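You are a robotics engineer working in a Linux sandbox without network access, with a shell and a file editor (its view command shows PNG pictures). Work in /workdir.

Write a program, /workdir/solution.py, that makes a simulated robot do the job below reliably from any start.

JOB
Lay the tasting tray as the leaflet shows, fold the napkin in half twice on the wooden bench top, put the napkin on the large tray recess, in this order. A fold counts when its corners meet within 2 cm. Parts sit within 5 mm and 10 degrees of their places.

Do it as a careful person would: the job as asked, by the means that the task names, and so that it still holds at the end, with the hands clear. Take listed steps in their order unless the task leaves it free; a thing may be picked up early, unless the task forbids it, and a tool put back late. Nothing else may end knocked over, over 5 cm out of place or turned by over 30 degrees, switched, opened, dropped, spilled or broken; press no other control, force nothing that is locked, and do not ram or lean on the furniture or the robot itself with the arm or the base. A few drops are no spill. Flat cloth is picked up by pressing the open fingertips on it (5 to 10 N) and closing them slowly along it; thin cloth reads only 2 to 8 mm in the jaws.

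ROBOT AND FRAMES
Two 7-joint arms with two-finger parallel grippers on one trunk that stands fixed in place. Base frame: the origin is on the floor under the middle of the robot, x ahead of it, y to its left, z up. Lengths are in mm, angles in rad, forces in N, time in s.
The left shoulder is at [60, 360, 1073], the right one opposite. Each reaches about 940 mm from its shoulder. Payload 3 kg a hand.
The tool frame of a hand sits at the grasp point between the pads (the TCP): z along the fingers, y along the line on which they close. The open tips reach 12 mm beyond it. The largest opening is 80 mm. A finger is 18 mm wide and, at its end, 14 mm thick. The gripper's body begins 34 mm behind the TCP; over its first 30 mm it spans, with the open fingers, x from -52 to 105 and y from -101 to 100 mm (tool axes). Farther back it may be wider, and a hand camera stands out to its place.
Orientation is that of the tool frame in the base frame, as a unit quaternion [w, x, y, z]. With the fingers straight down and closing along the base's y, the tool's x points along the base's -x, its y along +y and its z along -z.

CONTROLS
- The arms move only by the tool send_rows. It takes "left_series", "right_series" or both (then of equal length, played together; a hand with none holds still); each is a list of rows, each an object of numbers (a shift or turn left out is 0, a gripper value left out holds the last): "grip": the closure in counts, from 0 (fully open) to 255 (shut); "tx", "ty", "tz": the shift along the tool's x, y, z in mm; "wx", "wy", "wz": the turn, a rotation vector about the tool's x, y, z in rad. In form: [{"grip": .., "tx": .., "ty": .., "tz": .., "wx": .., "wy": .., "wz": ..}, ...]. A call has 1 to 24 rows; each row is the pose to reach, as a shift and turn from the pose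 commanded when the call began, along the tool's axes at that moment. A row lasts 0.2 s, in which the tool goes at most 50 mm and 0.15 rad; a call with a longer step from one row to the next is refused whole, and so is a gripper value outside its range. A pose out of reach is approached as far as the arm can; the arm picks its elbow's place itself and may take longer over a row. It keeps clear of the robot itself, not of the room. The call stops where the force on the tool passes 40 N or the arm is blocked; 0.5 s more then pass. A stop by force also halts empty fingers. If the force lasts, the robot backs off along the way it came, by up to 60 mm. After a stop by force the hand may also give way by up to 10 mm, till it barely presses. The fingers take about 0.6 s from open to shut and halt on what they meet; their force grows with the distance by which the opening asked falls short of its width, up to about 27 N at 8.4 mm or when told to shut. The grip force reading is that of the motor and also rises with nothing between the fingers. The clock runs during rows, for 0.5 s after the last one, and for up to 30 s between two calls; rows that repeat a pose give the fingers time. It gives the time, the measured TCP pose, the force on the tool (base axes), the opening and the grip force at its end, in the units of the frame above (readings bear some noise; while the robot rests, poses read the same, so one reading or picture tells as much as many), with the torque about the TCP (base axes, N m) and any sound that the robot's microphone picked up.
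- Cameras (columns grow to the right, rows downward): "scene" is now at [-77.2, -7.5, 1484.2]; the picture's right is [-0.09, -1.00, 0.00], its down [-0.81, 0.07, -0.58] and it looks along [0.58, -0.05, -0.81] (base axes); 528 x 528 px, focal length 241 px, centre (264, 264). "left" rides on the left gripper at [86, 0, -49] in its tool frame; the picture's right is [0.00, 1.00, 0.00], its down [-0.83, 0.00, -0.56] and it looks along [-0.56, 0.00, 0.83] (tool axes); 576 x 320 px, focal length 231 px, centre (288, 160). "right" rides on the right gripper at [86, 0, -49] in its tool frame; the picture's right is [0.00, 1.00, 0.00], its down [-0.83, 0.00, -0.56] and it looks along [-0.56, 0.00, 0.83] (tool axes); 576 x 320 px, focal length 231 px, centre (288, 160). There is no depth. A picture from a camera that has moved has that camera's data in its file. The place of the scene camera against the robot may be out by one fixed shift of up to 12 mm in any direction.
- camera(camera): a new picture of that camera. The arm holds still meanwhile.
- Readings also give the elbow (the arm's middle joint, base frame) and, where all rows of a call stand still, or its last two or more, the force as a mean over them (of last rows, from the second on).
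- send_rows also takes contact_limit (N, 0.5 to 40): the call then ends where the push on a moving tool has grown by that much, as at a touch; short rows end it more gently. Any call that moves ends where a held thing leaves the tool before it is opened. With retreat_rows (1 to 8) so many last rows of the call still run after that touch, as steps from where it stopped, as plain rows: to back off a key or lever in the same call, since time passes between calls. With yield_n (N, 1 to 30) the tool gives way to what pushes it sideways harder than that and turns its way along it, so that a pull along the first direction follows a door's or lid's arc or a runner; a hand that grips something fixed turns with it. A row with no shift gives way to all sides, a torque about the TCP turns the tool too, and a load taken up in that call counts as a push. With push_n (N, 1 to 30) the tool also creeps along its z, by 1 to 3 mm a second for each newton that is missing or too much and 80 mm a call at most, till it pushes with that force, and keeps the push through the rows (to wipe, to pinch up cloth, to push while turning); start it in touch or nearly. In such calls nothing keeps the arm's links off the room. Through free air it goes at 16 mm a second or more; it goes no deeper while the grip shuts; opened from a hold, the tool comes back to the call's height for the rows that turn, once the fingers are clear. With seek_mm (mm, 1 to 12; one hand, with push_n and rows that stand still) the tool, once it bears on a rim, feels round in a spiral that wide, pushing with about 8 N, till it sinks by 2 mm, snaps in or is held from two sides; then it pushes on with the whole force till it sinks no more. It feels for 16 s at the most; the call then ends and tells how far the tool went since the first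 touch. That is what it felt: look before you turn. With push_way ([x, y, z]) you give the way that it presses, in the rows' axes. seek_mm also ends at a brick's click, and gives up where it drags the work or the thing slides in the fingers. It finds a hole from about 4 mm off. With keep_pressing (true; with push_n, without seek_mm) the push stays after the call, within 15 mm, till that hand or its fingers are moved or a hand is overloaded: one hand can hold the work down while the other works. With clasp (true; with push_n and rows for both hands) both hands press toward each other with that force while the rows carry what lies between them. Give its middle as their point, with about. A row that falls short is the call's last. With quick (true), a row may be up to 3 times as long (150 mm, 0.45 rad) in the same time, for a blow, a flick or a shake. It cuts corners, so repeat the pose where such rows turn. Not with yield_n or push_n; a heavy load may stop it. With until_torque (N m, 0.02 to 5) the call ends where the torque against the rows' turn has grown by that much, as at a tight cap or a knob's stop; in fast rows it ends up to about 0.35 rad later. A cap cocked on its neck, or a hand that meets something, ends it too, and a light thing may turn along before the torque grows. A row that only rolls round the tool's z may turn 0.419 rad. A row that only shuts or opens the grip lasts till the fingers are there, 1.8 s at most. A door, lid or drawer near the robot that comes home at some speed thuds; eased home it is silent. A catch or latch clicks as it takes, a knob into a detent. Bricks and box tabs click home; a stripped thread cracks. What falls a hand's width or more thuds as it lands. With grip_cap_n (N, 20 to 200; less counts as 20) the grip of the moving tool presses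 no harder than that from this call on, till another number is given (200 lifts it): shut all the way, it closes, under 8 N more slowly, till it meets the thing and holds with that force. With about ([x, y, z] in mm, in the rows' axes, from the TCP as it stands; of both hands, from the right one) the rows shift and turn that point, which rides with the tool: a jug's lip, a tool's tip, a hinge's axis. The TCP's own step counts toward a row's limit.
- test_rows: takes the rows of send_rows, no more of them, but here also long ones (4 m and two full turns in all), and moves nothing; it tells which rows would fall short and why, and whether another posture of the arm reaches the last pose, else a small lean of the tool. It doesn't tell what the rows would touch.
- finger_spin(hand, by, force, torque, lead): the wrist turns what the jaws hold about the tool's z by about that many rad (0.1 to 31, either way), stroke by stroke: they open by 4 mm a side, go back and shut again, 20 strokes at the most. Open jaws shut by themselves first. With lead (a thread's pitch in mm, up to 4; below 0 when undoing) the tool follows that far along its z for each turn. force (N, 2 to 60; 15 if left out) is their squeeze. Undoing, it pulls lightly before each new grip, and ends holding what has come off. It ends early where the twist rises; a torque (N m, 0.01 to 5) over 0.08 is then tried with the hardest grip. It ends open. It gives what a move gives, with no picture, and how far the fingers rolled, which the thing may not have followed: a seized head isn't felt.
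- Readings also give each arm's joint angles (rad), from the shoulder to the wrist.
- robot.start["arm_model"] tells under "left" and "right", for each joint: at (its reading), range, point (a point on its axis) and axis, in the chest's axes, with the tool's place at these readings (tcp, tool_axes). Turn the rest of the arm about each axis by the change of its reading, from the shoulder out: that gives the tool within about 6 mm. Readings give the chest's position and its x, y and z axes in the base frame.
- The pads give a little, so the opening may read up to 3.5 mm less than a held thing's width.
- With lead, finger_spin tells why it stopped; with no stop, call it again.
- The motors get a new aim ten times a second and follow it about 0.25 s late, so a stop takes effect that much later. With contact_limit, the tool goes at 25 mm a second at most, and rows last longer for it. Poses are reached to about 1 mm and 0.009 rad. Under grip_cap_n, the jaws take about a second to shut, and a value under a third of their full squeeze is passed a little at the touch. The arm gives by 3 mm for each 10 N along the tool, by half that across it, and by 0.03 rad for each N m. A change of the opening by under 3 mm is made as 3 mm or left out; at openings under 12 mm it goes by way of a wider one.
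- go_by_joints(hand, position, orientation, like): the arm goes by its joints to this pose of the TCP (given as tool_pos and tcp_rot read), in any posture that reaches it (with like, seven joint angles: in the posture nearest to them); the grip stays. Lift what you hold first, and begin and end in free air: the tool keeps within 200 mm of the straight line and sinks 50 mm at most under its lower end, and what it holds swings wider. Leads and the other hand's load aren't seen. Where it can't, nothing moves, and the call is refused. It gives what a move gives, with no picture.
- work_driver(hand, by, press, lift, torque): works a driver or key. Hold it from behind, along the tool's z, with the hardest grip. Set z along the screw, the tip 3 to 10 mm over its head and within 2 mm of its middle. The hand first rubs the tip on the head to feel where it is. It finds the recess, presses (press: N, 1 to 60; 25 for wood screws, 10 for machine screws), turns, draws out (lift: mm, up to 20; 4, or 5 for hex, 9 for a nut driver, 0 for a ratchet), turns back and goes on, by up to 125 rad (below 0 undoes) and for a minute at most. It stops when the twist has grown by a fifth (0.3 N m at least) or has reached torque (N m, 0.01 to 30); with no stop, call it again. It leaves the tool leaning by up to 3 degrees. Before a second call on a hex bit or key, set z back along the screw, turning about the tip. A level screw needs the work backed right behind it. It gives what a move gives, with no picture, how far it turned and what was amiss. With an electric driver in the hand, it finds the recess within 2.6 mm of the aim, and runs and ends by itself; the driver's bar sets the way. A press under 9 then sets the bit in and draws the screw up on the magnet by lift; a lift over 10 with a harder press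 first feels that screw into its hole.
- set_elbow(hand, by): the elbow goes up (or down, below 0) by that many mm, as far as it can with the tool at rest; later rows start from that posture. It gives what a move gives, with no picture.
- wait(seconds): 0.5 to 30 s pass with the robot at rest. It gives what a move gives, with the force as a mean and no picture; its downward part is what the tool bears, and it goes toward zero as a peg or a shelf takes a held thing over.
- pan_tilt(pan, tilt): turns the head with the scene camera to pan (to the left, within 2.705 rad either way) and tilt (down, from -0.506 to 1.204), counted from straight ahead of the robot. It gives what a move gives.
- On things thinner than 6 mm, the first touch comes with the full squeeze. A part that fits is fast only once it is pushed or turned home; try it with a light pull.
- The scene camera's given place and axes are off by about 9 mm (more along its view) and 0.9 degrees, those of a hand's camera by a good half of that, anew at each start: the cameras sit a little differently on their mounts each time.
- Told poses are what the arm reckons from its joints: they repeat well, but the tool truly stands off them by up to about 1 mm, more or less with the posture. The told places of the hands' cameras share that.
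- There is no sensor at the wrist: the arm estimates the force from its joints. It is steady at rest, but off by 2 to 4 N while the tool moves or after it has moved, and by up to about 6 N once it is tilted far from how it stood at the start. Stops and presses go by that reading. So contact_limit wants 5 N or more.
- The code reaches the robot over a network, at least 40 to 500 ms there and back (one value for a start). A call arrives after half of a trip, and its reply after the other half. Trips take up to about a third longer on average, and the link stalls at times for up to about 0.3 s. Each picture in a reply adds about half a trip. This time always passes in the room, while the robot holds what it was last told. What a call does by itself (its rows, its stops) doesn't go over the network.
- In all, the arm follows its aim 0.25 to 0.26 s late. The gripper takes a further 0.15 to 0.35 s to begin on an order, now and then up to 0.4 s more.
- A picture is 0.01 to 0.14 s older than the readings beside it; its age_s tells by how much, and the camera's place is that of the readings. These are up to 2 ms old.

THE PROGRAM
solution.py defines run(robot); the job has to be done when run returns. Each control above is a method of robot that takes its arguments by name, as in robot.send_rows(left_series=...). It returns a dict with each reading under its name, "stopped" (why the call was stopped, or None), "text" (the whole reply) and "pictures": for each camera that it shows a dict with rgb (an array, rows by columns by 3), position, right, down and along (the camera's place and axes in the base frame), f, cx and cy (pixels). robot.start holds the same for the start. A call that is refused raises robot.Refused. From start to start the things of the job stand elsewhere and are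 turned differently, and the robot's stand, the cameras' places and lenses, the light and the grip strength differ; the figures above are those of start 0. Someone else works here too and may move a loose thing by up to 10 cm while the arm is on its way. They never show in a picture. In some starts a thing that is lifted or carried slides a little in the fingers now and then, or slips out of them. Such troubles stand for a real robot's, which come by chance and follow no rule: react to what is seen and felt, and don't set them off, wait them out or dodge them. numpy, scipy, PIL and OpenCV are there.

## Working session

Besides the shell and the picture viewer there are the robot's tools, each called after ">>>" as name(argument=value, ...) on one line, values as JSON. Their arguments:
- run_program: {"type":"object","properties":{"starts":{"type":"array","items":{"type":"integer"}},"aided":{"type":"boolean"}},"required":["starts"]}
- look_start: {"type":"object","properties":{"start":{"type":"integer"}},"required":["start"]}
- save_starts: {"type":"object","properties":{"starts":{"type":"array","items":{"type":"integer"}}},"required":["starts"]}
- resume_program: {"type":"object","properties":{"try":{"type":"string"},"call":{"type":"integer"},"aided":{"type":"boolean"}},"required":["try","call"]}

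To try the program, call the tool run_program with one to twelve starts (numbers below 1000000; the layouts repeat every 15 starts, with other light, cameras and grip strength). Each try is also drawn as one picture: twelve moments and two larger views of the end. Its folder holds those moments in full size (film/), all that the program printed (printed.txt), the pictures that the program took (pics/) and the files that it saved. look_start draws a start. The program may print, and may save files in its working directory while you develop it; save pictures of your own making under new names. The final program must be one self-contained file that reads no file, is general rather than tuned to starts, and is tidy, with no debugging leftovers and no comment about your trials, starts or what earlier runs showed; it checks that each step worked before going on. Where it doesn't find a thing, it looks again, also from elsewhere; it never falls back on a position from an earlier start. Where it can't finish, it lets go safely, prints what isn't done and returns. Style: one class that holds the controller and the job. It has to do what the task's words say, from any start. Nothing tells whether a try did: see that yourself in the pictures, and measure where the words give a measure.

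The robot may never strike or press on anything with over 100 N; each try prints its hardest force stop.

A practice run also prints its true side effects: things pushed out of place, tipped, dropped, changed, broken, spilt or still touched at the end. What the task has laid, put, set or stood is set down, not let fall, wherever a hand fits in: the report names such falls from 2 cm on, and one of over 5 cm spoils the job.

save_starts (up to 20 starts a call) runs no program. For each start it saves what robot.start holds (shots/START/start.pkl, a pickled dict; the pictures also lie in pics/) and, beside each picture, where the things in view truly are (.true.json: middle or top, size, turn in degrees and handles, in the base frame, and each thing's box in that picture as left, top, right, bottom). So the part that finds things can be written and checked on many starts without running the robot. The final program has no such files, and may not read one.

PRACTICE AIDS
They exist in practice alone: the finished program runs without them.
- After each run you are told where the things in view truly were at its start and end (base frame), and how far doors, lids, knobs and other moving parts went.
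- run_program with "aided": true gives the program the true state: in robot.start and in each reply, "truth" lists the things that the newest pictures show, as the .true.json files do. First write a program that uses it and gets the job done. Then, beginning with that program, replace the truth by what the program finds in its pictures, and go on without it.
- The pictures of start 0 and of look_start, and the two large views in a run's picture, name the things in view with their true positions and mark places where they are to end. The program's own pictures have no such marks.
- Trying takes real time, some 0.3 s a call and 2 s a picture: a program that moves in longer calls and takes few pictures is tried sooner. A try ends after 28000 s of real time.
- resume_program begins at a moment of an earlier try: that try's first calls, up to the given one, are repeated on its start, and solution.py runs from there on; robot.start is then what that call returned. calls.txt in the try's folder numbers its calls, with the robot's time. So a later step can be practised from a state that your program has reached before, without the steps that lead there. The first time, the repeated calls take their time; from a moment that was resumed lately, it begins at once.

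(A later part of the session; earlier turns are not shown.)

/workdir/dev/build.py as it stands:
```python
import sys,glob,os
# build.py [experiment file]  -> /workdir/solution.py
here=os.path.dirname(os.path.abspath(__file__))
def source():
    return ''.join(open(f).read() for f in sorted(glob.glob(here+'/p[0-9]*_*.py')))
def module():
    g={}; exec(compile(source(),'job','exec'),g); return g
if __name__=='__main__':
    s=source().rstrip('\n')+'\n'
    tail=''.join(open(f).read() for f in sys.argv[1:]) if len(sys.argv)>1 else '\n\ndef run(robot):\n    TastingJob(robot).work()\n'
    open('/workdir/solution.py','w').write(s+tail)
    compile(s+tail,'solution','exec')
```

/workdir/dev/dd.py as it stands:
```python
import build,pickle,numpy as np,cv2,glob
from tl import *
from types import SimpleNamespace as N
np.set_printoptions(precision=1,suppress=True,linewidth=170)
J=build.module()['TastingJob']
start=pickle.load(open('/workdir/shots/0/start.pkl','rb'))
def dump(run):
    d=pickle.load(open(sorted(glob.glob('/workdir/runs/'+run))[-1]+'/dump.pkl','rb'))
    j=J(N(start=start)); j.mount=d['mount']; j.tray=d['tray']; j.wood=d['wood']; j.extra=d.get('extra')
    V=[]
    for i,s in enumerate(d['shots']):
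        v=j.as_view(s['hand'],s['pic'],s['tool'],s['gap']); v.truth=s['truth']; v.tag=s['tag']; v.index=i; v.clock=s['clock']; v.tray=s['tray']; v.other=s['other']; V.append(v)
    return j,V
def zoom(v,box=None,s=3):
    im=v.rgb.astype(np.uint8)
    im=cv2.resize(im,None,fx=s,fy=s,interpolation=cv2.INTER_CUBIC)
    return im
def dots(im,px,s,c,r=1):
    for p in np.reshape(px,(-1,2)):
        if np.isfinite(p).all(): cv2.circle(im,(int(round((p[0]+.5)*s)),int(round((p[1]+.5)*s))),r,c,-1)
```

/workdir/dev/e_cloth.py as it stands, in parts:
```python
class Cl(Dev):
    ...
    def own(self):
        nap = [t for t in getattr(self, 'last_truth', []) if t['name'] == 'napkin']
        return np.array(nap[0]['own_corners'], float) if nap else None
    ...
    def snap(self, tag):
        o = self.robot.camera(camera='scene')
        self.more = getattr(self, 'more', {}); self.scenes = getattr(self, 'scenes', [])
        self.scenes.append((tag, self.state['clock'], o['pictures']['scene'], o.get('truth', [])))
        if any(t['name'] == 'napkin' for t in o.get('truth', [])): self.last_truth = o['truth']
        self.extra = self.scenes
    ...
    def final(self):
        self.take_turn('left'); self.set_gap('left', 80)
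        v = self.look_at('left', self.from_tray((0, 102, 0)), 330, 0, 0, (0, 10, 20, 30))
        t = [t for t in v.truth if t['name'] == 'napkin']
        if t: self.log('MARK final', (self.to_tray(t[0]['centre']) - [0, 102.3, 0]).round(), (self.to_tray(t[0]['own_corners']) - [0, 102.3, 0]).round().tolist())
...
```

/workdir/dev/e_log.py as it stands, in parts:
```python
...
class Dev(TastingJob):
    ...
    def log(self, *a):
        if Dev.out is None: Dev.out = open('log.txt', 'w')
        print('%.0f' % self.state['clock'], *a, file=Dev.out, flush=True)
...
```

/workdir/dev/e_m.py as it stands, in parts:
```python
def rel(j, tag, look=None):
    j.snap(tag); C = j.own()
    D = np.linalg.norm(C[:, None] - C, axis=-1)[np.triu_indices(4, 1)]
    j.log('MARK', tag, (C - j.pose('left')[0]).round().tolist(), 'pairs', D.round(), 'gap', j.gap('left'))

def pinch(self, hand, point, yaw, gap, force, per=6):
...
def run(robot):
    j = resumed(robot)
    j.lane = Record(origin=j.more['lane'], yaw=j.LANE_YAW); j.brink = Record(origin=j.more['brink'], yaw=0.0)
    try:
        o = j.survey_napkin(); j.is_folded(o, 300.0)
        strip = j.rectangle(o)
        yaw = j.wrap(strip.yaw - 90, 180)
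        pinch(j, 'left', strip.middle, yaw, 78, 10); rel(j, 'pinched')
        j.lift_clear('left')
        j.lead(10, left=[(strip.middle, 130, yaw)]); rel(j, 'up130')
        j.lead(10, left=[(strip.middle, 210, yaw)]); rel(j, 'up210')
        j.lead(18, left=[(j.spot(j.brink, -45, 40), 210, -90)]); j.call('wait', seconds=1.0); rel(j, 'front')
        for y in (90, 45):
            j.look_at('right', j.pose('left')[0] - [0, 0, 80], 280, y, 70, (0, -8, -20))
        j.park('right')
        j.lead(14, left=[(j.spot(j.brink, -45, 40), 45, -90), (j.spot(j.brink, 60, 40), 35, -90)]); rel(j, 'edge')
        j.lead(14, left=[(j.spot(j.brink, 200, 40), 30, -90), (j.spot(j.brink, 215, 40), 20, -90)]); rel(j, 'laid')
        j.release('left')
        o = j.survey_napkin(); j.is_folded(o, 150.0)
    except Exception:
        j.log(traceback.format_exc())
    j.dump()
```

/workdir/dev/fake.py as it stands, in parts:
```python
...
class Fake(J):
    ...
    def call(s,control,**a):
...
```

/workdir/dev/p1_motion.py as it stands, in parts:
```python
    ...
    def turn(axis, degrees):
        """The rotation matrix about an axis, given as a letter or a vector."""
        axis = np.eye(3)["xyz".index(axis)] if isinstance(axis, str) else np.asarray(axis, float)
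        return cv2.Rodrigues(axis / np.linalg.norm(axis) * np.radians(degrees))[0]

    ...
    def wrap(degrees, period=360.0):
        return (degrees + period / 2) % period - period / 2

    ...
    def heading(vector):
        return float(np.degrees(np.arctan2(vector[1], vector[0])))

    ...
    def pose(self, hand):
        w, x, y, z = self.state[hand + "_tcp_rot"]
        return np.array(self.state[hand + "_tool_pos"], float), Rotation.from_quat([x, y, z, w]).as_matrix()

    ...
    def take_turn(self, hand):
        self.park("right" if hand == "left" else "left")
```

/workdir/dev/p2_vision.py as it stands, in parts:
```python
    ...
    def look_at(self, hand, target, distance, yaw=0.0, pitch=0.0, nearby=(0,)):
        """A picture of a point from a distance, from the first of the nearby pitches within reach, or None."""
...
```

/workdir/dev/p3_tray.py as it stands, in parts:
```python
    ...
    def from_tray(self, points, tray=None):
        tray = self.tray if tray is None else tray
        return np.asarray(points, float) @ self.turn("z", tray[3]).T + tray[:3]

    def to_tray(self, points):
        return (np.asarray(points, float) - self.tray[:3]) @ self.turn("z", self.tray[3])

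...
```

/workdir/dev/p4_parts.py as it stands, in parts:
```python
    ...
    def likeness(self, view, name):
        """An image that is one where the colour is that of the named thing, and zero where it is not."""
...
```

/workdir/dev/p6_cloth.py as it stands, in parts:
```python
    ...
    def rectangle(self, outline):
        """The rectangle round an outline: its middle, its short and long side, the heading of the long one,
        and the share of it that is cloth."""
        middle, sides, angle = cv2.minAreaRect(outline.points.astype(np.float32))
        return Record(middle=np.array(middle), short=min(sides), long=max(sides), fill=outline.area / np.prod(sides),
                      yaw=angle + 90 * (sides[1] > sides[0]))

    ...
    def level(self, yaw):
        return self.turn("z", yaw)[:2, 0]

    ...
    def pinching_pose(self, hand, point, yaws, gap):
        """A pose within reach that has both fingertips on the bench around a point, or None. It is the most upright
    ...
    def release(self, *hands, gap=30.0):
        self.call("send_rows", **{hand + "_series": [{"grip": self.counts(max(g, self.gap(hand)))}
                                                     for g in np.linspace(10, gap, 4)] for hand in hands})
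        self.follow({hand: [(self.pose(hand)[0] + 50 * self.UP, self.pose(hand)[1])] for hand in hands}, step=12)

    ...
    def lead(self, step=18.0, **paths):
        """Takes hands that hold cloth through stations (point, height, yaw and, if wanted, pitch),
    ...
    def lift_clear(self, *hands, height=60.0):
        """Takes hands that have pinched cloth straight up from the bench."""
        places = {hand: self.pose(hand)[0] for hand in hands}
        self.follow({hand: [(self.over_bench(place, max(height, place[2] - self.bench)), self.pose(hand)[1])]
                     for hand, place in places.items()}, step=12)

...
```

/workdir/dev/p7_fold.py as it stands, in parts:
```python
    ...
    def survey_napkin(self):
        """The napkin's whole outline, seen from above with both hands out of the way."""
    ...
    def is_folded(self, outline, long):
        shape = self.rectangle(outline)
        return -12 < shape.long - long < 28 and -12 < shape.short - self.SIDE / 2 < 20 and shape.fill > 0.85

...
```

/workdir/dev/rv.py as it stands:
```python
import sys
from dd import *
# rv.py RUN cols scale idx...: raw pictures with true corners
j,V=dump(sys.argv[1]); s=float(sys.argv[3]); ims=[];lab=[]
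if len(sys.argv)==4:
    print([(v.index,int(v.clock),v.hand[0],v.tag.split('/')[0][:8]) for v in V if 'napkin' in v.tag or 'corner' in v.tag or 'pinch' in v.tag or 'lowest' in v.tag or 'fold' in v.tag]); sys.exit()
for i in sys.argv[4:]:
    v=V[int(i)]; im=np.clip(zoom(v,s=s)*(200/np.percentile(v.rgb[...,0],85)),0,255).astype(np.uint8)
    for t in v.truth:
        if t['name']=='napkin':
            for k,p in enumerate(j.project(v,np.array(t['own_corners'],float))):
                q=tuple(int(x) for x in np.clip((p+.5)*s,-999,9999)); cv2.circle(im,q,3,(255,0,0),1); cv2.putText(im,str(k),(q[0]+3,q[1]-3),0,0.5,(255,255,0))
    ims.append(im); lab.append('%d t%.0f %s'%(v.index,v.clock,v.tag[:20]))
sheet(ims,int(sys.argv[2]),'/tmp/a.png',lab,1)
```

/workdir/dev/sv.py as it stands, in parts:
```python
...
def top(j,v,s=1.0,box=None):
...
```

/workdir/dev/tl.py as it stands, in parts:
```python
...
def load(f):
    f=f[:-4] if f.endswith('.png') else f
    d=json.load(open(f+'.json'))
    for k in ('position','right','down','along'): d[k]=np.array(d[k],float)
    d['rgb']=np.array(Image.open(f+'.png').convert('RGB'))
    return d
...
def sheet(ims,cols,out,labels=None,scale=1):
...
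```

```bash
cd /workdir/dev; cat ../runs/030_start14/log.txt | cut -c1-220; cat > mv.py <<'E'
import sys
from dd import *
import sv
# mv.py RUN: side shots (right camera) and the last survey
ims=[];lab=[]
for run in sys.argv[1:]:
    j,V=dump(run)
    for v in V:
        if v.hand=='right':
            im=np.clip(v.rgb*(200/np.percentile(v.rgb[...,0],85)),0,255).astype(np.uint8)[::-1,::-1][:,128:448]; ims.append(cv2.resize(im,(420,420))); lab.append(str(v.index))
    for v in [v for v in V if 'survey' in v.tag][1:]:
        ims.append(sv.top(j,v,1.0,(530,950,j.tray[1]+170,j.tray[1]+590))); lab.append(run)
sheet(ims,4,'/tmp/a.png',lab,1)
E
python3 mv.py 030_start14
```

```text
447 MARK folded 300.0 True 325x154 fill 0.92 ([((0, 1), 6), ((2, 3), 10)], [[10.0, -149.0], [12.0, -144.0], [21.0, 157.0], [29.0, 162.0]], [1.0, 2.0, 1.0, 1.0])
462 MARK pinched [[-139.0, -50.0, -13.0], [-132.0, -47.0, -11.0], [2.0, 140.0, -13.0], [13.0, 139.0, -13.0]] pairs [  8. 237. 243. 230. 236.  11.] gap 3.0
466 MARK up130 [[-78.0, 11.0, -129.0], [-74.0, 18.0, -128.0], [-34.0, 77.0, -128.0], [-46.0, 61.0, -126.0]] pairs [ 8. 79. 59. 72. 52. 20.] gap 3.0
469 MARK up210 [[-58.0, 39.0, -143.0], [-60.0, 27.0, -136.0], [-30.0, 78.0, -129.0], [-50.0, 55.0, -128.0]] pairs [14. 51. 23. 60. 31. 31.] gap 3.0
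474 hung ('l', 3.0, 'c3@148 c1@151')
474 MARK front [[-3.0, 70.0, -143.0], [-14.0, 64.0, -137.0], [44.0, 72.0, -128.0], [13.0, 74.0, -128.0]] pairs [14. 49. 22. 59. 30. 31.] gap 3.0
497 MARK edge [[-88.0, 74.0, -84.0], [-98.0, 70.0, -72.0], [-77.0, 84.0, -76.0], [-78.0, 78.0, -71.0]] pairs [16. 17. 17. 26. 22.  8.] gap 3.0
501 MARK laid [[-126.0, 77.0, -17.0], [-120.0, 75.0, -9.0], [-115.0, 87.0, -12.0], [-109.0, 82.0, -11.0]] pairs [10. 16. 19. 13. 13.  8.] gap 3.0
515 MARK folded 150.0 True 165x162 fill 0.91 ([((2, 3), 8), ((0, 1), 10), ((1, 2), 14), ((1, 3), 15), ((0, 2), 16), ((0, 3), 20)], [[-30.0, -2.0], [-26.0, -0.0], [-26.0, 13.0], [-18.0, 13.0]], [1.0, 10.0, 6.0, 8.0])
```

View /tmp/a.png

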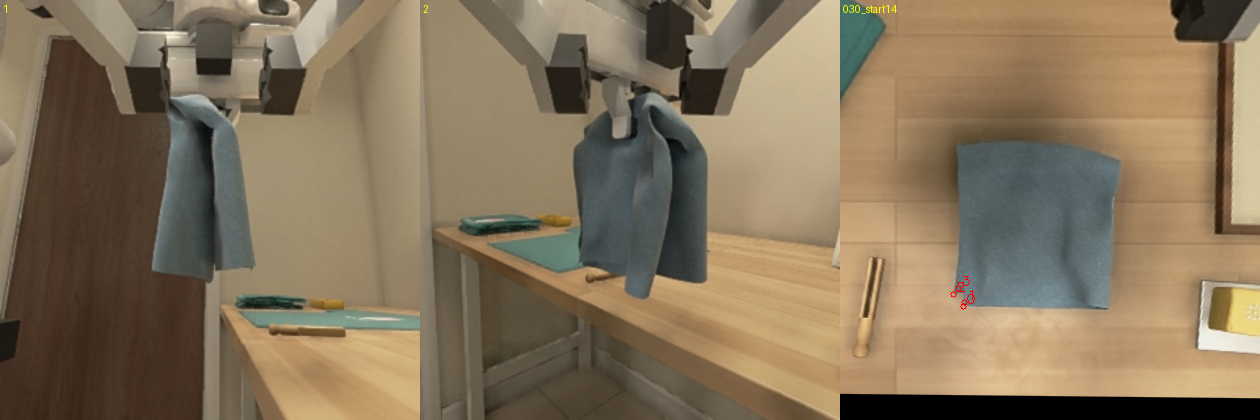

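```bash
cd /workdir/dev
cat > t_r.py <<'E'
from dd import *
import json
j=J(N(start=start)); j.tray=np.array([820,-200,740,0.]); 
print(j.bench)
for s in range(15):
    T={}
    for f in glob.glob('/workdir/shots/%d/**/*.true.json'%s,recursive=True):
        d=json.load(open(f)); d=d if isinstance(d,list) else d.get('things',d)
        for t in d: T[t['name']]=t
    t=T['tasting tray']; p=T['sample plate']; b=T['wooden bench top']; pg=T.get('clothes peg',{})
    c=lambda t:np.array(t.get('centre',t.get('top',t.get('middle',[0,0,0]))))
    print(s,'by',c(b)[1],'tray front x %.0f left y %.0f'%(c(t)[0]-110,c(t)[1]+212),'plate x %.0f left y %.0f'%(c(p)[0],c(p)[1]+155),'peg',c(pg)[:2], 'yaw',t['yaw'],p['yaw'])
for yaw in (135,120,105,90,0):
    row=[]
    for y in (60,100,140,180):
        for x in range(860,560,-10):
            P=j.pinching_pose('right',np.array([x,y]),(yaw,yaw-180) if yaw else (0,180),44)
            if P is not None: break
        row.append((y,x,round(j.heading(P[1][:,1])-90),round(np.degrees(np.arcsin(-P[1][2,0])))))
    print(yaw,row)
E
python3 t_r.py
```

```text
731.3
0 by 370.0 tray front x 691 left y 15 plate x 635 left y 72 peg [642. 395.] yaw -90.0 -90.0
1 by 370.0 tray front x 731 left y 51 plate x 654 left y 65 peg [642. 395.] yaw -91.0 -91.0
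2 by 370.0 tray front x 695 left y 15 plate x 626 left y 50 peg [642. 395.] yaw -92.0 -92.0
3 by 370.0 tray front x 705 left y -3 plate x 634 left y 53 peg [642. 395.] yaw -92.0 -94.0
4 by 320.0 tray front x 690 left y -22 plate x 627 left y 10 peg [642. 345.] yaw -87.0 -90.0Traceback (most recent call last):
  File "/workdir/dev/t_r.py", line 10, in <module>
    t=T['tasting tray']; p=T['sample plate']; b=T['wooden bench top']; pg=T.get('clothes peg',{})
                           ~^^^^^^^^^^^^^^^^
KeyError: 'sample plate'
```

```bash
cd /workdir/dev; grep -n "def bench" -A4 p*.py; sed -i "s/p=T\['sample plate'\]/p=T.get('sample plate',{'yaw':0})/; s/np.array(\[820,-200,740,0.\])/np.array([820,-200,748.7,0.])/" t_r.py; python3 t_r.py
```

```text
p3_tray.py:22:    def bench(self):
p3_tray.py-23-        return self.tray[2] - self.TRAY_BASE
p3_tray.py-24-
p3_tray.py-25-    def search_tray(self, view, height):
p3_tray.py-26-        """The tray's rough pose (x, y, z, yaw) in a picture, and how well it matches."""
--
p4_parts.py:8:    def bench_samples(self, view):
p4_parts.py-9-        """Colours of the bench around the tray, most of which are bare wood."""
p4_parts.py-10-        points = self.grid((-230, -220), (170, 580), 6, -self.TRAY_BASE).reshape(-1, 3)
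p4_parts.py-11-        pixels = self.project(view, self.from_tray(points[(np.abs(points[:, :2]) > self.TRAY_HALF + 8).any(1)]))
p4_parts.py-12-        return self.sample(view.smooth, pixels)[self.sample(view.clear, pixels) > 0.99]
--
p4_parts.py:159:    def bench_window(self, cell, height, near=None, reach=150):
p4_parts.py-160-        """Level points over the part of the bench where things may be, or around a point."""
p4_parts.py-161-        low, high = self.tray[:2] + [-320, -330], self.tray[:2] + [130, 640]
p4_parts.py-162-        if near is not None:
p4_parts.py-163-            low, high = np.maximum(low, near[:2] - reach), np.minimum(high, near[:2] + reach)
740.0
0 by 370.0 tray front x 691 left y 15 plate x 635 left y 72 peg [642. 395.] yaw -90.0 -90.0
1 by 370.0 tray front x 731 left y 51 plate x 654 left y 65 peg [642. 395.] yaw -91.0 -91.0
2 by 370.0 tray front x 695 left y 15 plate x 626 left y 50 peg [642. 395.] yaw -92.0 -92.0
3 by 370.0 tray front x 705 left y -3 plate x 634 left y 53 peg [642. 395.] yaw -92.0 -94.0
4 by 320.0 tray front x 690 left y -22 plate x 627 left y 10 peg [642. 345.] yaw -87.0 -90.0
5 by 270.0 tray front x 705 left y -75 plate x 0 left y 155 peg [642. 295.] yaw -87.0 0
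6 by 370.0 tray front x 709 left y 18 plate x 634 left y 49 peg [642. 395.] yaw -90.0 -86.0
7 by 420.0 tray front x 684 left y 45 plate x 626 left y 110 peg [642. 445.] yaw -90.0 -89.0
8 by 370.0 tray front x 698 left y -4 plate x 624 left y 55 peg [642. 395.] yaw -89.0 -87.0
9 by 370.0 tray front x 693 left y 25 plate x 627 left y 72 peg [642. 395.] yaw -92.0 -90.0
10 by 370.0 tray front x 692 left y 25 plate x 622 left y 59 peg [642. 395.] yaw -91.0 -88.0
11 by 370.0 tray front x 692 left y 17 plate x 627 left y 60 peg [642. 395.] yaw -92.0 -90.0
12 by 320.0 tray front x 704 left y -9 plate x 613 left y 8 peg [642. 345.] yaw -87.0 -88.0
13 by 320.0 tray front x 713 left y -32 plate x 627 left y 10 peg [642. 345.] yaw -87.0 -90.0
14 by 320.0 tray front x 712 left y -2 plate x 624 left y 18 peg [642. 345.] yaw -91.0 -94.0
135 [(60, 740, -45, 14), (100, 710, -45, 7), (140, 680, -45, 14), (180, 640, -225, 0)]
120 [(60, 730, -240, 0), (100, 700, -240, 0), (140, 680, -240, 7), (180, 650, -240, 14)]
105 [(60, 750, -75, -22), (100, 730, -75, -30), (140, 710, -75, -30), (180, 680, -75, -30)]
90 [(60, 780, -90, -35), (100, 760, -90, -35), (140, 740, -90, -35), (180, 710, -90, -35)]
0 [(60, 820, -180, -35), (100, 790, -180, -35), (140, 760, -180, -35), (180, 730, -180, -35)]
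```

```bash
cd /workdir/dev; grep -n "HOLLOWS\|TRAY_HALF =" -A1 p3_tray.py | head -20; python3 - <<'E'
s=open('e_m.py').read()
i=s.index("        pinch(j, 'left', strip.middle, yaw, 78, 10)")
s=s[:i]+'''        pinch(j, 'left', strip.middle, yaw, 78, 10); rel(j, 'pinched')
        j.lift_clear('left')
        j.lead(10, left=[(strip.middle, 190, yaw)])
        end = np.array([745, j.from_tray((0, 212 + 80, 0))[1]]); w = j.level(-90)
        j.lead(18, left=[(end - 260 * w, 175, 0)]); j.call('wait', seconds=1.0); rel(j, 'front')
        j.lead(12, left=[(end - 230 * w, 145, 0), (end - 160 * w, 118, 0)]); rel(j, 'brush')
        j.lead(12, left=[(end - 30 * w, 35, 0), (end, 20, 0)]); rel(j, 'laid')
        j.release('left')
        o = j.survey_napkin(); j.is_folded(o, 150.0)
        sq = j.rectangle(o); yaw = j.wrap(sq.yaw, 90) - 90
        reach = (o.points - sq.middle) @ j.level(yaw); side = (o.points - sq.middle) @ j.level(yaw + 90)
        tip = sq.middle + reach[np.abs(side) < 12].max() * j.level(yaw)
        j.take_turn('right')
        j.pinch('right', tip - 9 * j.level(yaw), (yaw,), 36)
        def st(tag):
            j.snap(tag); C = j.own(); D = np.linalg.norm(C[:, None] - C, axis=-1)[np.triu_indices(4, 1)]
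            j.log('MARK', tag, j.to_tray(j.pose('right')[0]).round(), j.to_tray(C).round().tolist(), 'pairs', D.round())
        st('pinched')
        j.lift_clear('right', height=42)
        T = lambda x, y: j.from_tray((x, y, 0))[:2]; ty = j.tray[3] - 90
        j.lead(8, right=[(T(15, 175), 42, ty + 20)]); st('leg1')
        j.lead(8, right=[(T(3, 80), 40, ty)]); st('leg2')
        j.look_at('left', j.from_tray((0, 170, 0)), 300, -60, 15, (0, 10, 20))
        j.lead(8, right=[(T(0, 36), 28, ty)]); st('leg3')
        j.release('right'); st('released')
        j.final()
    except Exception:
        j.log(traceback.format_exc())
    j.dump()
'''
open('e_m.py','w').write(s)
E
python3 mr.py x e_m.py 027_start14@221
```

```text
4:    TRAY_HALF = np.array([110.0, 212.5])
5-    TRAY_BASE = 8.7
--
8:    HOLLOWS = {"napkin": (0.0, 102.3, 102.0, 102.0),
9-               "lemon": (12.0, -43.0, 23.0, 23.0), "raspberry": (12.0, -109.1, 23.0, 23.0),
--
39:            for x, y, half_x, half_y in self.HOLLOWS.values():
40-                pattern[(np.abs(local[..., 0] - x) < half_x) & (np.abs(local[..., 1] - y) < half_y)] = 0.3
--
51:            x, y, half_x, half_y = self.HOLLOWS[name]
52-            for axis, sign in itertools.product((0, 1), (-1, 1)):
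027_start14 (221, 444.5, 'camera')
```

>>> resume_program(try="027_start14", call=221, aided=true)

```text
start 14: the program ran to its end; ended at 544 s after 52 calls; force stops 0; side effects: none; picture: runs/031_start14/film.png
truly, at the start (base frame, mm): tasting tray middle [822.0, -214.0, 747.0], turned -91.0 degrees; flavour card middle [611.0, 154.0, 773.0], turned -65.0 degrees; iced petit four middle [639.0, -12.0, 763.0], turned 83.0 degrees; iced petit four middle [681.0, 148.0, 758.0], turned -133.0 degrees; iced petit four middle [632.0, -202.0, 763.0], turned -91.0 degrees; iced petit four middle [627.0, -99.0, 763.0], turned -96.0 degrees; cake fork middle [665.0, -389.0, 746.0], turned 13.0 degrees; cake fork middle [602.0, -406.0, 746.0], turned -169.0 degrees; napkin middle [806.0, 206.0, 757.0], its own corners [[786.0, 296.0, 742.0], [765.0, 223.0, 741.0], [828.0, 71.0, 741.0], [899.0, 263.0, 741.0]], 31% lying open; wooden bench top top [874.0, 320.0, 740.0], turned -90.0 degrees; large tray recess top [824.0, -112.0, 749.0], turned -91.0 degrees; sample plate middle [624.0, -137.0, 743.0], turned -94.0 degrees; clothes peg middle [642.0, 345.0, 748.0], turned -10.0 degrees
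truly, at the end (base frame, mm): tasting tray middle [822.0, -214.0, 747.0], turned -91.0 degrees; flavour card middle [899.0, -316.0, 782.0], turned -91.0 degrees; iced petit four middle [639.0, -12.0, 763.0], turned 83.0 degrees; iced petit four middle [832.0, -324.0, 767.0], turned -1.0 degrees; iced petit four middle [632.0, -202.0, 763.0], turned -91.0 degrees; iced petit four middle [627.0, -99.0, 763.0], turned -96.0 degrees; cake fork middle [665.0, -389.0, 746.0], turned 13.0 degrees; cake fork middle [602.0, -406.0, 746.0], turned -169.0 degrees; napkin middle [825.0, -102.0, 757.0], its own corners [[761.0, -11.0, 750.0], [781.0, -33.0, 749.0], [751.0, -23.0, 751.0], [760.0, -23.0, 751.0]], 24% lying open; wooden bench top top [874.0, 320.0, 740.0], turned -90.0 degrees; large tray recess top [824.0, -112.0, 749.0], turned -91.0 degrees; sample plate middle [624.0, -137.0, 743.0], turned -94.0 degrees; leaflet middle [1069.0, -109.0, 873.0], turned -94.0 degrees
```

```bash
cd /workdir/dev; cat ../runs/031_start14/log.txt | cut -c1-220; python3 rv.py 031_start14 2 1.2 2 3 4 5
```

```text
447 MARK folded 300.0 True 325x154 fill 0.92 ([((0, 1), 6), ((2, 3), 10)], [[10.0, -149.0], [12.0, -144.0], [21.0, 157.0], [29.0, 162.0]], [1.0, 2.0, 1.0, 1.0])
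466 MARK pinched [[-138.0, -48.0, -13.0], [-132.0, -46.0, -11.0], [2.0, 140.0, -13.0], [14.0, 140.0, -13.0]] pairs [  7. 235. 241. 230. 236.  11.] gap 3.0
475 hung ('l', 3.0, 'c3@149 c1@151')
475 MARK front [[-71.0, -18.0, -144.0], [-63.0, -23.0, -136.0], [-79.0, 32.0, -129.0], [-71.0, 4.0, -131.0]] pairs [12. 53. 26. 58. 29. 29.] gap 3.0
478 MARK brush [[-76.0, 53.0, -117.0], [-54.0, 32.0, -112.0], [-81.0, 50.0, -117.0], [-70.0, 47.0, -116.0]] pairs [31.  6.  9. 33. 22. 11.] gap 3.0
483 MARK laid [[-73.0, 128.0, -17.0], [-51.0, 105.0, -15.0], [-78.0, 121.0, -8.0], [-69.0, 120.0, -14.0]] pairs [32. 12.  9. 32. 23. 11.] gap 3.0
491 MARK folded 150.0 True 165x161 fill 0.92 ([((2, 3), 10), ((0, 3), 10), ((0, 2), 11), ((1, 3), 23), ((1, 2), 31), ((0, 1), 32)], [[19.0, -25.0], [50.0, -29.0], [20.0, -33.0], [27.0, -28.0]], [1.0, 4.0, 9.0, 5.0])
511 pinch r True [746.  49. 755.] y-94 p-7 gap 2.4 c1@139 c3@158
511 MARK pinched [-81. 262.   6.] [[-161.0, 409.0, -8.0], [-139.0, 387.0, -7.0], [-166.0, 402.0, -8.0], [-158.0, 399.0, -7.0]] pairs [31.  9. 10. 31. 22.  9.]
517 MARK leg1 [ 16. 175.  33.] [[-98.0, 300.0, -8.0], [-68.0, 281.0, -7.0], [-101.0, 292.0, -8.0], [-93.0, 292.0, -7.0]] pairs [35.  9.  9. 34. 27.  8.]
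520 MARK leg2 [ 4. 79. 31.] [[-69.0, 239.0, 0.0], [-46.0, 219.0, 4.0], [-77.0, 227.0, 7.0], [-68.0, 227.0, 3.0]] pairs [30. 17. 12. 32. 23. 10.]
526 MARK leg3 [-0. 36. 19.] [[-65.0, 202.0, 1.0], [-44.0, 180.0, 0.0], [-75.0, 190.0, 2.0], [-66.0, 190.0, 2.0]] pairs [30. 16. 12. 32. 23.  9.]
534 MARK released [-1. 37. 70.] [[-65.0, 202.0, 1.0], [-44.0, 180.0, 0.0], [-75.0, 190.0, 2.0], [-66.0, 190.0, 2.0]] pairs [30. 16. 12. 32. 23.  9.]
543 MARK final [ 1. 10.  8.] [[-65.0, 99.0, 1.0], [-44.0, 78.0, 0.0], [-75.0, 87.0, 2.0], [-66.0, 87.0, 2.0]]Traceback (most recent call last):
  File "/workdir/dev/rv.py", line 8, in <module>
    v=V[int(i)]; im=np.clip(zoom(v,s=s)*(200/np.percentile(v.rgb[...,0],85)),0,255).astype(np.uint8)
      ~^^^^^^^^
IndexError: list index out of range
```

View /tmp/a.png

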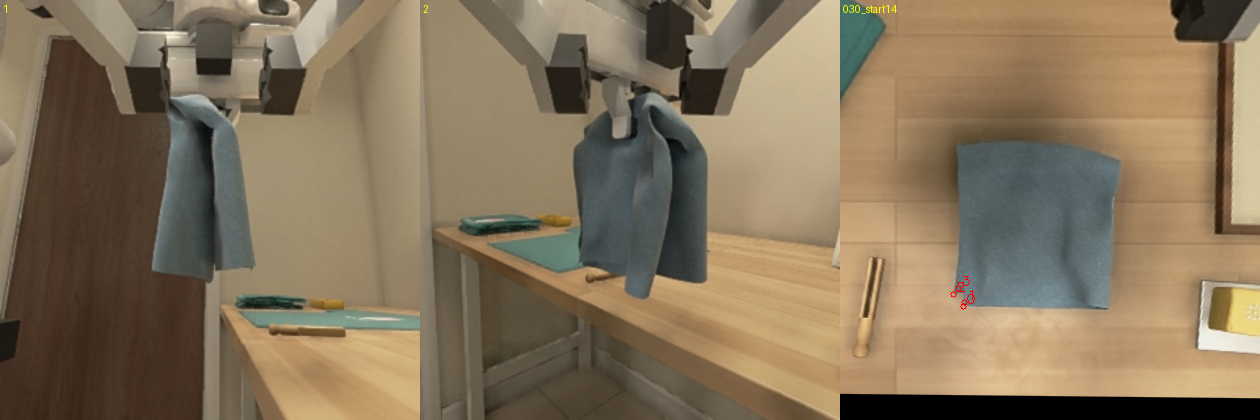

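```bash
cd /workdir/dev; python3 rv.py 031_start14 2 1.2 1 2 3 4
```

```text
(no output)
```

View /tmp/a.png

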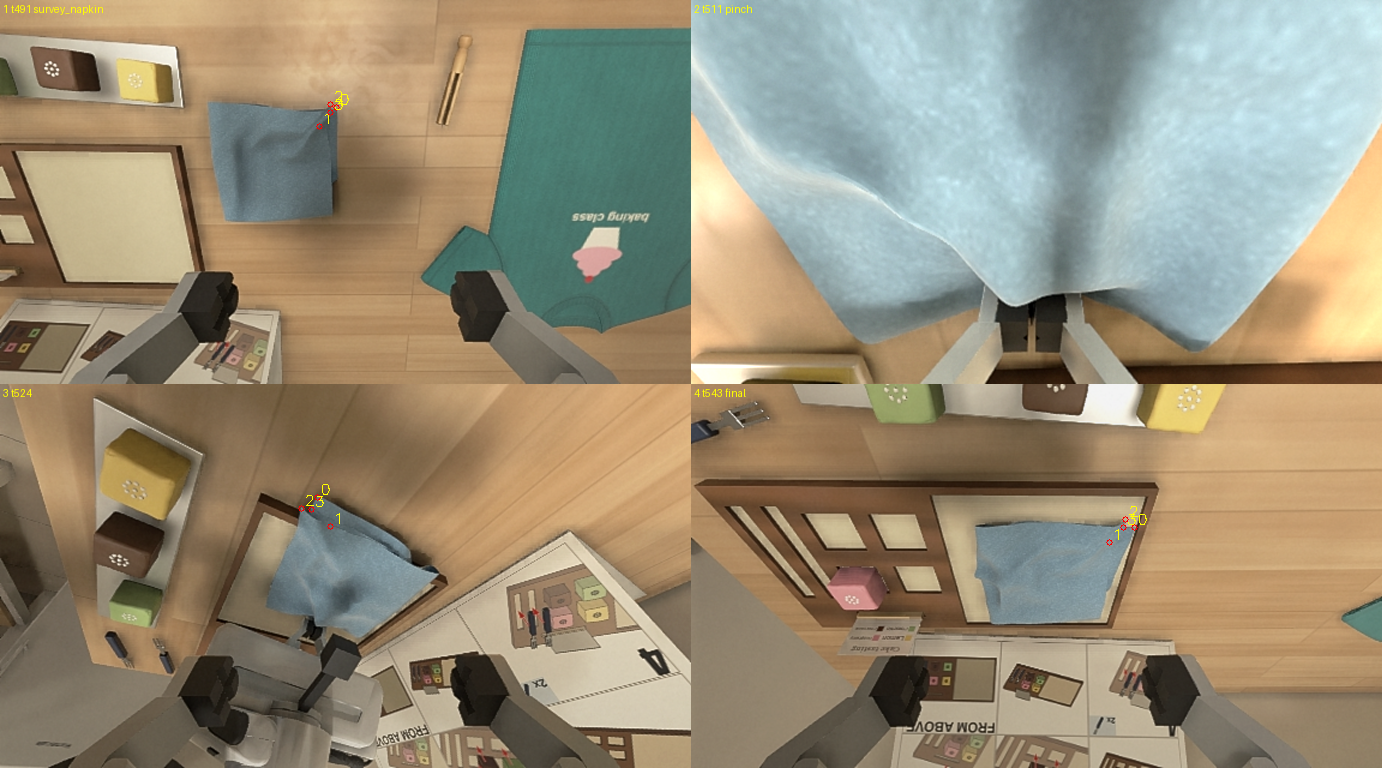

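```bash
cd /workdir/dev
cat > cv.py <<'E'
import sys
from dd import *
# cv.py cols half scale RUN:idx:corner ... : close ortho crops round a true corner
cols,half,s=int(sys.argv[1]),float(sys.argv[2]),float(sys.argv[3]); ims=[];lab=[]; cache={}
import sv
for a in sys.argv[4:]:
    run,i,k=a.split(':')
    if run not in cache: cache[run]=dump(run)
    j,V=cache[run]; v=V[int(i)]; c=[t for t in v.truth if t['name']=='napkin'][0]['own_corners'][int(k)]
    ims.append(sv.top(j,v,s,(c[0]-half,c[0]+half,c[1]-half,c[1]+half))); lab.append(a[4:])
sheet(ims,cols,'/tmp/a.png',lab,1)
E
for s in 1 4 14; do python3 rv.py 027_start$s 1 1 | cut -c1-900; done
```

```text
[(17, 120, 'l', 'survey_n'), (18, 135, 'l', 'pinch'), (22, 171, 'r', 'catch_ti'), (23, 213, 'l', 'see_corn'), (24, 227, 'l', 'pinch'), (25, 272, 'l', 'survey_n'), (26, 277, 'l', 'see_corn'), (27, 283, 'r', 'see_corn'), (28, 298, 'l', 'pinch'), (29, 312, 'r', 'pinch'), (30, 333, 'r', 'trailing'), (31, 333, 'l', 'trailing'), (32, 354, 'l', 'survey_n'), (33, 360, 'r', 'see_corn'), (34, 368, 'l', 'see_corn'), (35, 382, 'l', 'pinch'), (36, 402, 'r', 'pinch'), (37, 425, 'l', 'trailing'), (38, 465, 'l', 'survey_n'), (39, 483, 'l', 'pinch'), (43, 519, 'r', 'catch_ti'), (44, 561, 'l', 'see_corn'), (45, 576, 'l', 'pinch'), (46, 621, 'l', 'survey_n'), (47, 626, 'l', 'see_corn'), (48, 632, 'r', 'see_corn'), (49, 646, 'l', 'pinch'), (50, 661, 'r', 'pinch')]
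[(25, 195, 'l', 'survey_n'), (26, 212, 'l', 'pinch'), (30, 249, 'r', 'catch_ti'), (31, 289, 'l', 'see_corn'), (32, 303, 'l', 'pinch'), (33, 349, 'l', 'survey_n'), (34, 354, 'l', 'see_corn'), (35, 360, 'r', 'see_corn'), (36, 374, 'l', 'pinch'), (37, 389, 'r', 'pinch'), (38, 409, 'r', 'trailing'), (39, 409, 'l', 'trailing'), (40, 433, 'l', 'survey_n'), (41, 439, 'r', 'see_corn'), (42, 447, 'l', 'see_corn'), (43, 461, 'l', 'pinch'), (44, 481, 'r', 'pinch'), (45, 504, 'l', 'trailing'), (46, 539, 'l', 'survey_n'), (47, 555, 'l', 'pinch'), (51, 589, 'r', 'catch_ti'), (52, 631, 'l', 'see_corn'), (53, 646, 'l', 'pinch'), (54, 688, 'l', 'survey_n'), (55, 693, 'l', 'see_corn'), (56, 699, 'r', 'see_corn'), (57, 713, 'l', 'pinch'), (58, 731, 'r', 'pinch'), (59, 735, 'r', 'see_corn'), (60, 750, 'r', 'pinch'), (61, 769, 'r', 'trailing'), (62, 769, 'l', 'trailing')]
[(29, 212, 'l', 'survey_n'), (30, 228, 'l', 'pinch'), (34, 262, 'r', 'catch_ti'), (35, 304, 'l', 'see_corn'), (36, 317, 'l', 'pinch'), (37, 366, 'l', 'survey_n'), (38, 370, 'l', 'see_corn'), (39, 376, 'r', 'see_corn'), (40, 389, 'l', 'pinch'), (41, 401, 'r', 'pinch'), (42, 421, 'r', 'trailing'), (43, 421, 'l', 'trailing'), (44, 444, 'l', 'survey_n'), (45, 450, 'r', 'see_corn'), (46, 457, 'l', 'see_corn'), (47, 470, 'l', 'pinch'), (48, 487, 'r', 'pinch'), (49, 508, 'l', 'trailing'), (50, 535, 'l', 'survey_n'), (51, 550, 'l', 'pinch'), (55, 583, 'r', 'catch_ti'), (56, 619, 'l', 'see_corn'), (57, 631, 'l', 'pinch'), (58, 669, 'l', 'survey_n'), (59, 684, 'l', 'pinch'), (63, 719, 'r', 'catch_ti'), (64, 759, 'l', 'see_corn'), (65, 772, 'l', 'pinch')]
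```

```bash
cd /workdir/dev; python3 rv.py 027_start1 3 1.0 28 30 31 32 34 35; cp /tmp/a.png /tmp/b1.png; python3 rv.py 027_start4 3 1.0 38 39 40;  cp /tmp/a.png /tmp/b2.png; python3 -c "
import cv2,numpy as np
cv2.imwrite('/tmp/a.png',np.vstack([cv2.imread('/tmp/b1.png'),cv2.imread('/tmp/b2.png')]))"
```

```text
(no output)
```

View /tmp/a.png

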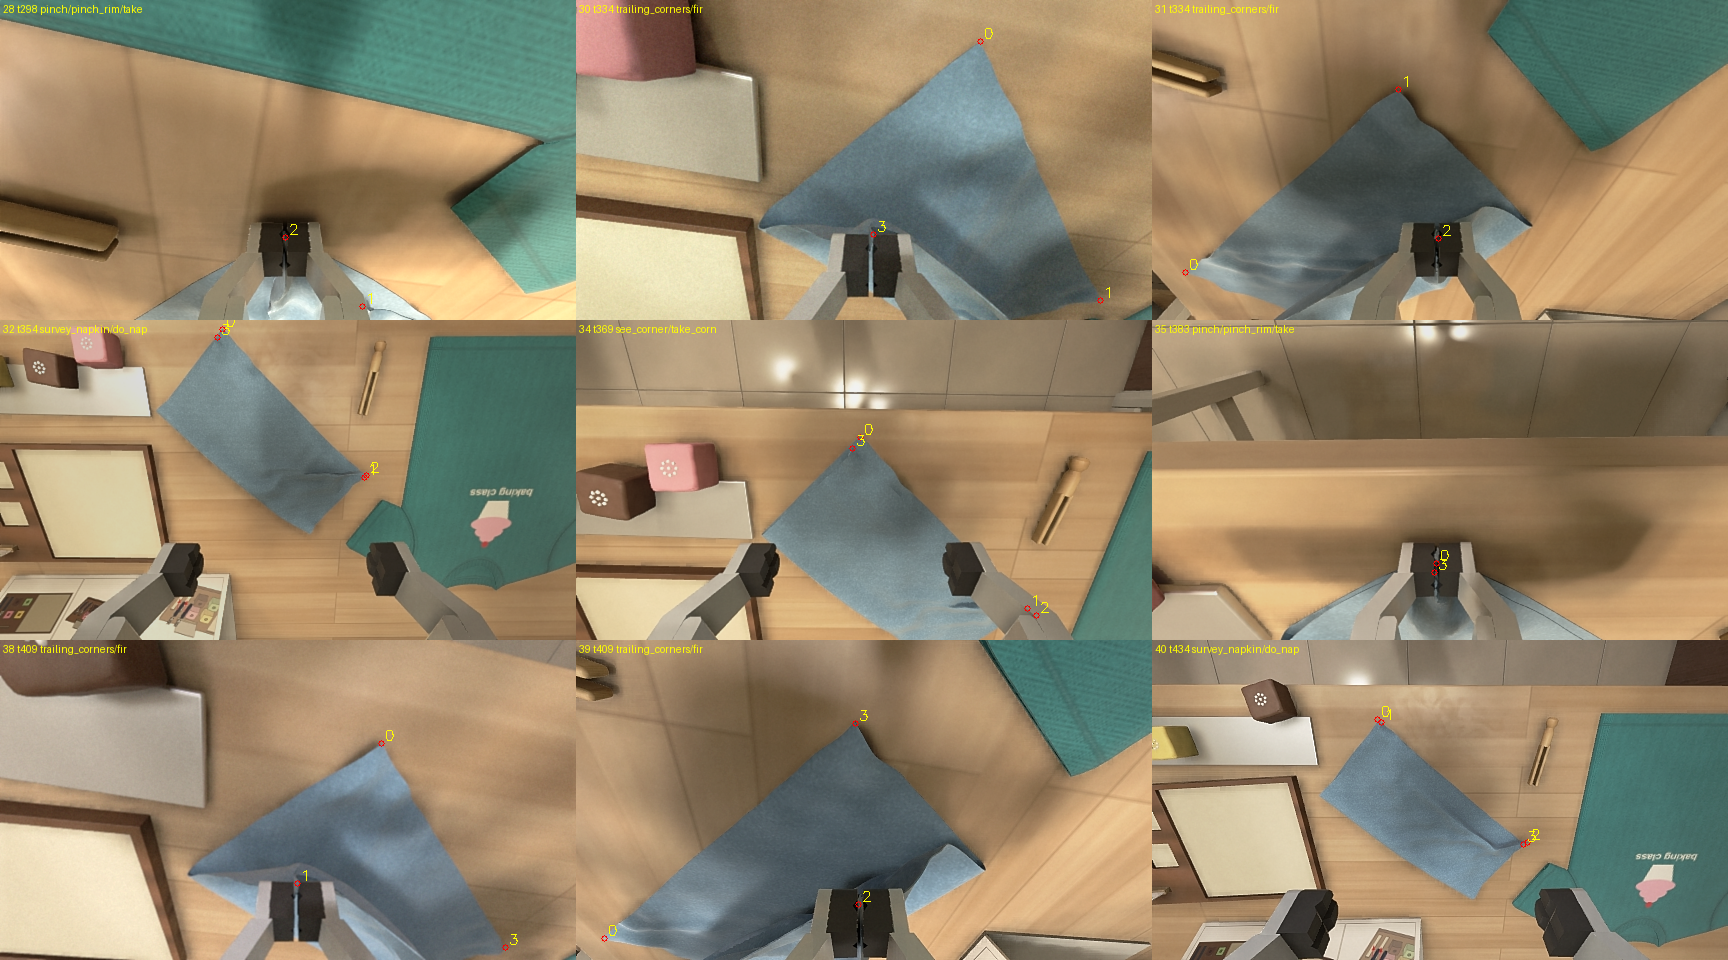

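```bash
cd /workdir/dev; cat > hg.py <<'E'
import sys,pickle,glob,numpy as np
from dd import *
# hg.py RUNPREFIX: corners in lane axes while the napkin hangs from both hands
R=J.turn('z',-35)
for d in sorted(glob.glob('/workdir/runs/'+sys.argv[1]+'*')):
    D=pickle.load(open(d+'/dump.pkl','rb')); o=np.r_[D['more']['lane'],740]
    for tag,clock,pic,truth in D['extra']:
        t=[t for t in truth if t['name']=='napkin']
        if not t: continue
        C=(np.array(t[0]['own_corners'])-o)@R
        if (C[:,2]>270).sum()==2 and C[:,2].max()<380 and np.ptp(C[C[:,2]>270,0])<60:
            k=np.lexsort((-C[:,1],C[:,2]<270)); print(d[-7:],'%.0f'%clock,k,C[k].round().astype(int).tolist())
E
python3 hg.py 027; for s in 2 5; do python3 rv.py 027_start$s 1 1 | cut -c1-600; done
```

```text
_start1 244 [1 0 2 3] [[-55, 126, 327], [-72, -145, 298], [-20, 148, 22], [-17, -136, 14]]
_start1 323 [2 3 1 0] [[-62, 149, 325], [-61, -148, 316], [-18, 155, 41], [-49, -153, 19]]
_start1 415 [0 3 2 1] [[-119, -116, 333], [-110, -119, 334], [-52, -158, 77], [-61, -166, 51]]
_start1 671 [2 3 1 0] [[-73, 138, 337], [-54, -112, 274], [-20, 81, 57], [-80, -130, 127]]
start11 308 [0 1 3 2] [[-63, 136, 322], [-74, -124, 330], [-51, 114, 40], [-43, -177, 88]]
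start11 719 [1 0 2 3] [[-54, 139, 327], [-59, -143, 322], [-46, 151, 37], [-63, -156, 64]]
start14 333 [3 0 2 1] [[-55, 141, 326], [-62, -147, 321], [-36, 170, 33], [-27, -131, 24]]
start14 410 [2 1 3 0] [[-65, 151, 307], [-63, -152, 307], [-16, 156, 45], [-38, -151, 30]]
start14 498 [0 1 2 3] [[-122, -116, 316], [-110, -120, 334], [-64, -162, 56], [-45, -192, 45]]
start14 645 [0 1 3 2] [[-63, 131, 305], [-52, -95, 343], [-17, 142, 35], [-18, -147, 52]]
start14 786 [1 2 0 3] [[-56, 132, 325], [-73, -136, 304], [-47, 167, 39], [-84, -125, 43]]
_start2 347 [3 0 2 1] [[-57, 128, 325], [-48, -132, 343], [-73, 127, 28], [-44, -155, 49]]
_start2 436 [2 1 3 0] [[-64, 151, 324], [-52, -135, 283], [-14, 151, 49], [-40, -147, 43]]
_start2 527 [3 0 2 1] [[-72, 146, 305], [-59, -145, 317], [-22, 179, 59], [2, -124, 49]]
_start2 693 [3 2 0 1] [[-54, 121, 329], [-60, -119, 334], [7, 143, 48], [-27, -127, 49]]
_start4 318 [3 0 2 1] [[-57, 131, 326], [-44, -125, 342], [-76, 138, 21], [-31, -149, 34]]
_start4 399 [2 1 3 0] [[-63, 150, 324], [-62, -147, 317], [-22, 165, 47], [-10, -137, 20]]
_start4 494 [0 1 2 3] [[-116, -120, 338], [-102, -124, 341], [-67, -154, 45], [-78, -175, 33]]
_start4 662 [0 3 1 2] [[-65, 133, 314], [-77, -127, 342], [-31, 111, 38], [-73, -169, 82]]
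_start5 280 [3 0 2 1] [[-59, 144, 326], [-75, -151, 313], [-69, 128, 22], [-45, -167, 63]]
_start5 349 [2 1 3 0] [[-64, 150, 326], [-63, -152, 305], [1, 152, 45], [-53, -147, 28]]
_start9 463 [0 1 3 2] [[-63, 163, 325], [-78, -133, 286], [-36, 150, 40], [-65, -145, 57]]
_start9 699 [1 0 2 3] [[-56, 143, 326], [-63, -142, 344], [-35, 142, 23], [-41, -163, 35]]
_start9 791 [2 3 1 0] [[-66, 152, 313], [-69, -139, 303], [-5, 151, 43], [-33, -147, 28]]
_start9 877 [1 0 2 3] [[-55, 136, 321], [-60, -144, 318], [-49, 147, 26], [-40, -154, 56]]
[(25, 207, 'l', 'survey_n'), (26, 228, 'l', 'pinch'), (30, 273, 'r', 'catch_ti'), (31, 316, 'l', 'see_corn'), (32, 330, 'l', 'pinch'), (33, 376, 'l', 'survey_n'), (34, 381, 'l', 'see_corn'), (35, 388, 'r', 'see_corn'), (36, 402, 'l', 'pinch'), (37, 424, 'r', 'pinch'), (38, 446, 'r', 'trailing'), (39, 446, 'l', 'trailing'), (40, 469, 'l', 'survey_n'), (41, 474, 'l', 'see_corn'), (42, 481, 'r', 'see_corn'), (43, 500, 'l', 'pinch'), (44, 516, 'r', 'pinch'), (45, 555, 'l', 'survey_n'), (46, 575, 'l', 'pinch'), (50, 615, 'r', 'catch_ti'), (51, 662, 'l', 'see_corn'), (52, 676, 'l', 'pinch'), (53, 72
[(25, 165, 'l', 'survey_n'), (26, 181, 'l', 'pinch'), (30, 210, 'r', 'catch_ti'), (31, 252, 'l', 'see_corn'), (32, 265, 'l', 'pinch'), (33, 307, 'l', 'survey_n'), (34, 311, 'l', 'see_corn'), (35, 315, 'r', 'see_corn'), (36, 328, 'l', 'pinch'), (37, 340, 'r', 'pinch'), (38, 357, 'r', 'trailing'), (39, 357, 'l', 'trailing'), (40, 376, 'l', 'survey_n'), (41, 380, 'l', 'see_corn'), (42, 385, 'r', 'see_corn'), (43, 403, 'l', 'pinch'), (44, 420, 'r', 'pinch'), (45, 452, 'l', 'survey_n'), (46, 456, 'l', 'see_corn'), (47, 461, 'r', 'see_corn'), (48, 473, 'l', 'pinch'), (49, 485, 'r', 'pinch'), (50, 52
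```

```bash
cd /workdir/dev; cat > t_h.py <<'E'
import sys
from dd import *
j,V=dump(sys.argv[1]); ims=[]
H=[v for v in V if 'hanging' in v.tag]
for v in [H[int(i)] for i in sys.argv[2:]]:
    im=np.clip(v.rgb*(200/np.percentile(v.rgb[...,0],85)),0,255).astype(np.uint8).copy()
    m=(j.likeness(v,'napkin')>0.4).astype(np.uint8)
    cv2.drawContours(im,cv2.findContours(m,cv2.RETR_LIST,cv2.CHAIN_APPROX_NONE)[0],-1,(255,0,0),1)
    ims.append(im[::-1,::-1].copy())
sheet(ims,3,'/tmp/a.png',[str(i) for i in sys.argv[2:]],1)
E
python3 t_h.py 027_start7 0 1 2 9 10 11; grep -n "def likeness" -B22 -A22 p4_parts.py
```

```text
12-        return self.sample(view.smooth, pixels)[self.sample(view.clear, pixels) > 0.99]
13-
14-    def learn_wood(self, view):
15-        """Takes the bench's wood as the reference that cancels this camera's colour cast."""
16-        tints = self.chroma(self.bench_samples(view))
17-        tints = tints[tints[:, 0] - tints[:, 1] > 0.25]
18-        tint = np.median(tints, 0)
19-        for _ in range(5):
20-            tint = tints[np.linalg.norm(tints - tint, axis=1) < 0.08].mean(0)
21-        self.wood[view.hand] = tint
22-
23-    def tones(self, view):
24-        """Three images that are zero on lit wood: rosy (against green), cool (against warm) and light."""
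25-        if not hasattr(view, "tones"):
26-            tint = self.chroma(view.smooth) - self.wood[view.hand]
27-            rosy, cool = tint @ [0.85, 0.5], tint @ [-0.5, 0.85]
28-            light = np.log(view.smooth[..., 1] + 4.0)
29-            woody = (np.abs(rosy) < 0.035) & (np.abs(cool) < 0.08)
30-            light -= np.percentile(light[woody] if woody.sum() > 2000 else light, 60)
31-            view.tones = np.stack([rosy, cool, light], -1).astype(np.float32)
32-        return view.tones
33-
34:    def likeness(self, view, name):
35-        """An image that is one where the colour is that of the named thing, and zero where it is not."""
36-        rosy, cool, light = np.moveaxis(self.tones(view), -1, 0)
37-
38-        def ramp(values, none, full):
39-            return np.clip((values - none) / (full - none), 0, 1)
40-
41-        if name in ("lemon", "pistachio"):
42-            yellow = np.maximum(ramp(rosy - 0.3 * cool, -0.27, -0.21), ramp(view.smooth[..., 0], 245, 252))
43-            return ramp(rosy, -0.07, -0.16) * ramp(cool, 0.24, 0.14) * (yellow if name == "lemon" else 1 - yellow)
44-        if name == "raspberry":
45-            return ramp(rosy, 0.1, 0.21) * ramp(cool, 0.45, 0.35) * ramp(cool - 0.15 * light, -0.02, 0.08)
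46-        if name == "chocolate":
47-            return ramp(light, -0.05, -0.4) * ramp(rosy, 0.01, 0.05) * ramp(rosy, 0.22, 0.17) * ramp(cool, 0.36, 0.28)
48-        if name == "card":
49-            return ramp(cool, 0.02, 0.16) * ramp(cool, 0.4, 0.3) * ramp(np.abs(rosy), 0.12, 0.07)
50-        if name == "napkin":
51-            return (ramp(cool, 0.18, 0.3) * ramp(rosy, -0.04, -0.08) * ramp(rosy + 0.1 * cool, -0.3, -0.22)
52-                    * ramp(view.smooth[..., 0], 235, 215))
53-        return ramp(cool, 0.12, 0.38) * ramp(light, -0.05, -0.45) * ramp(rosy, -0.1, -0.06)
54-
55-    # ------------------------------------------------------------------ finding the parts
56-
```

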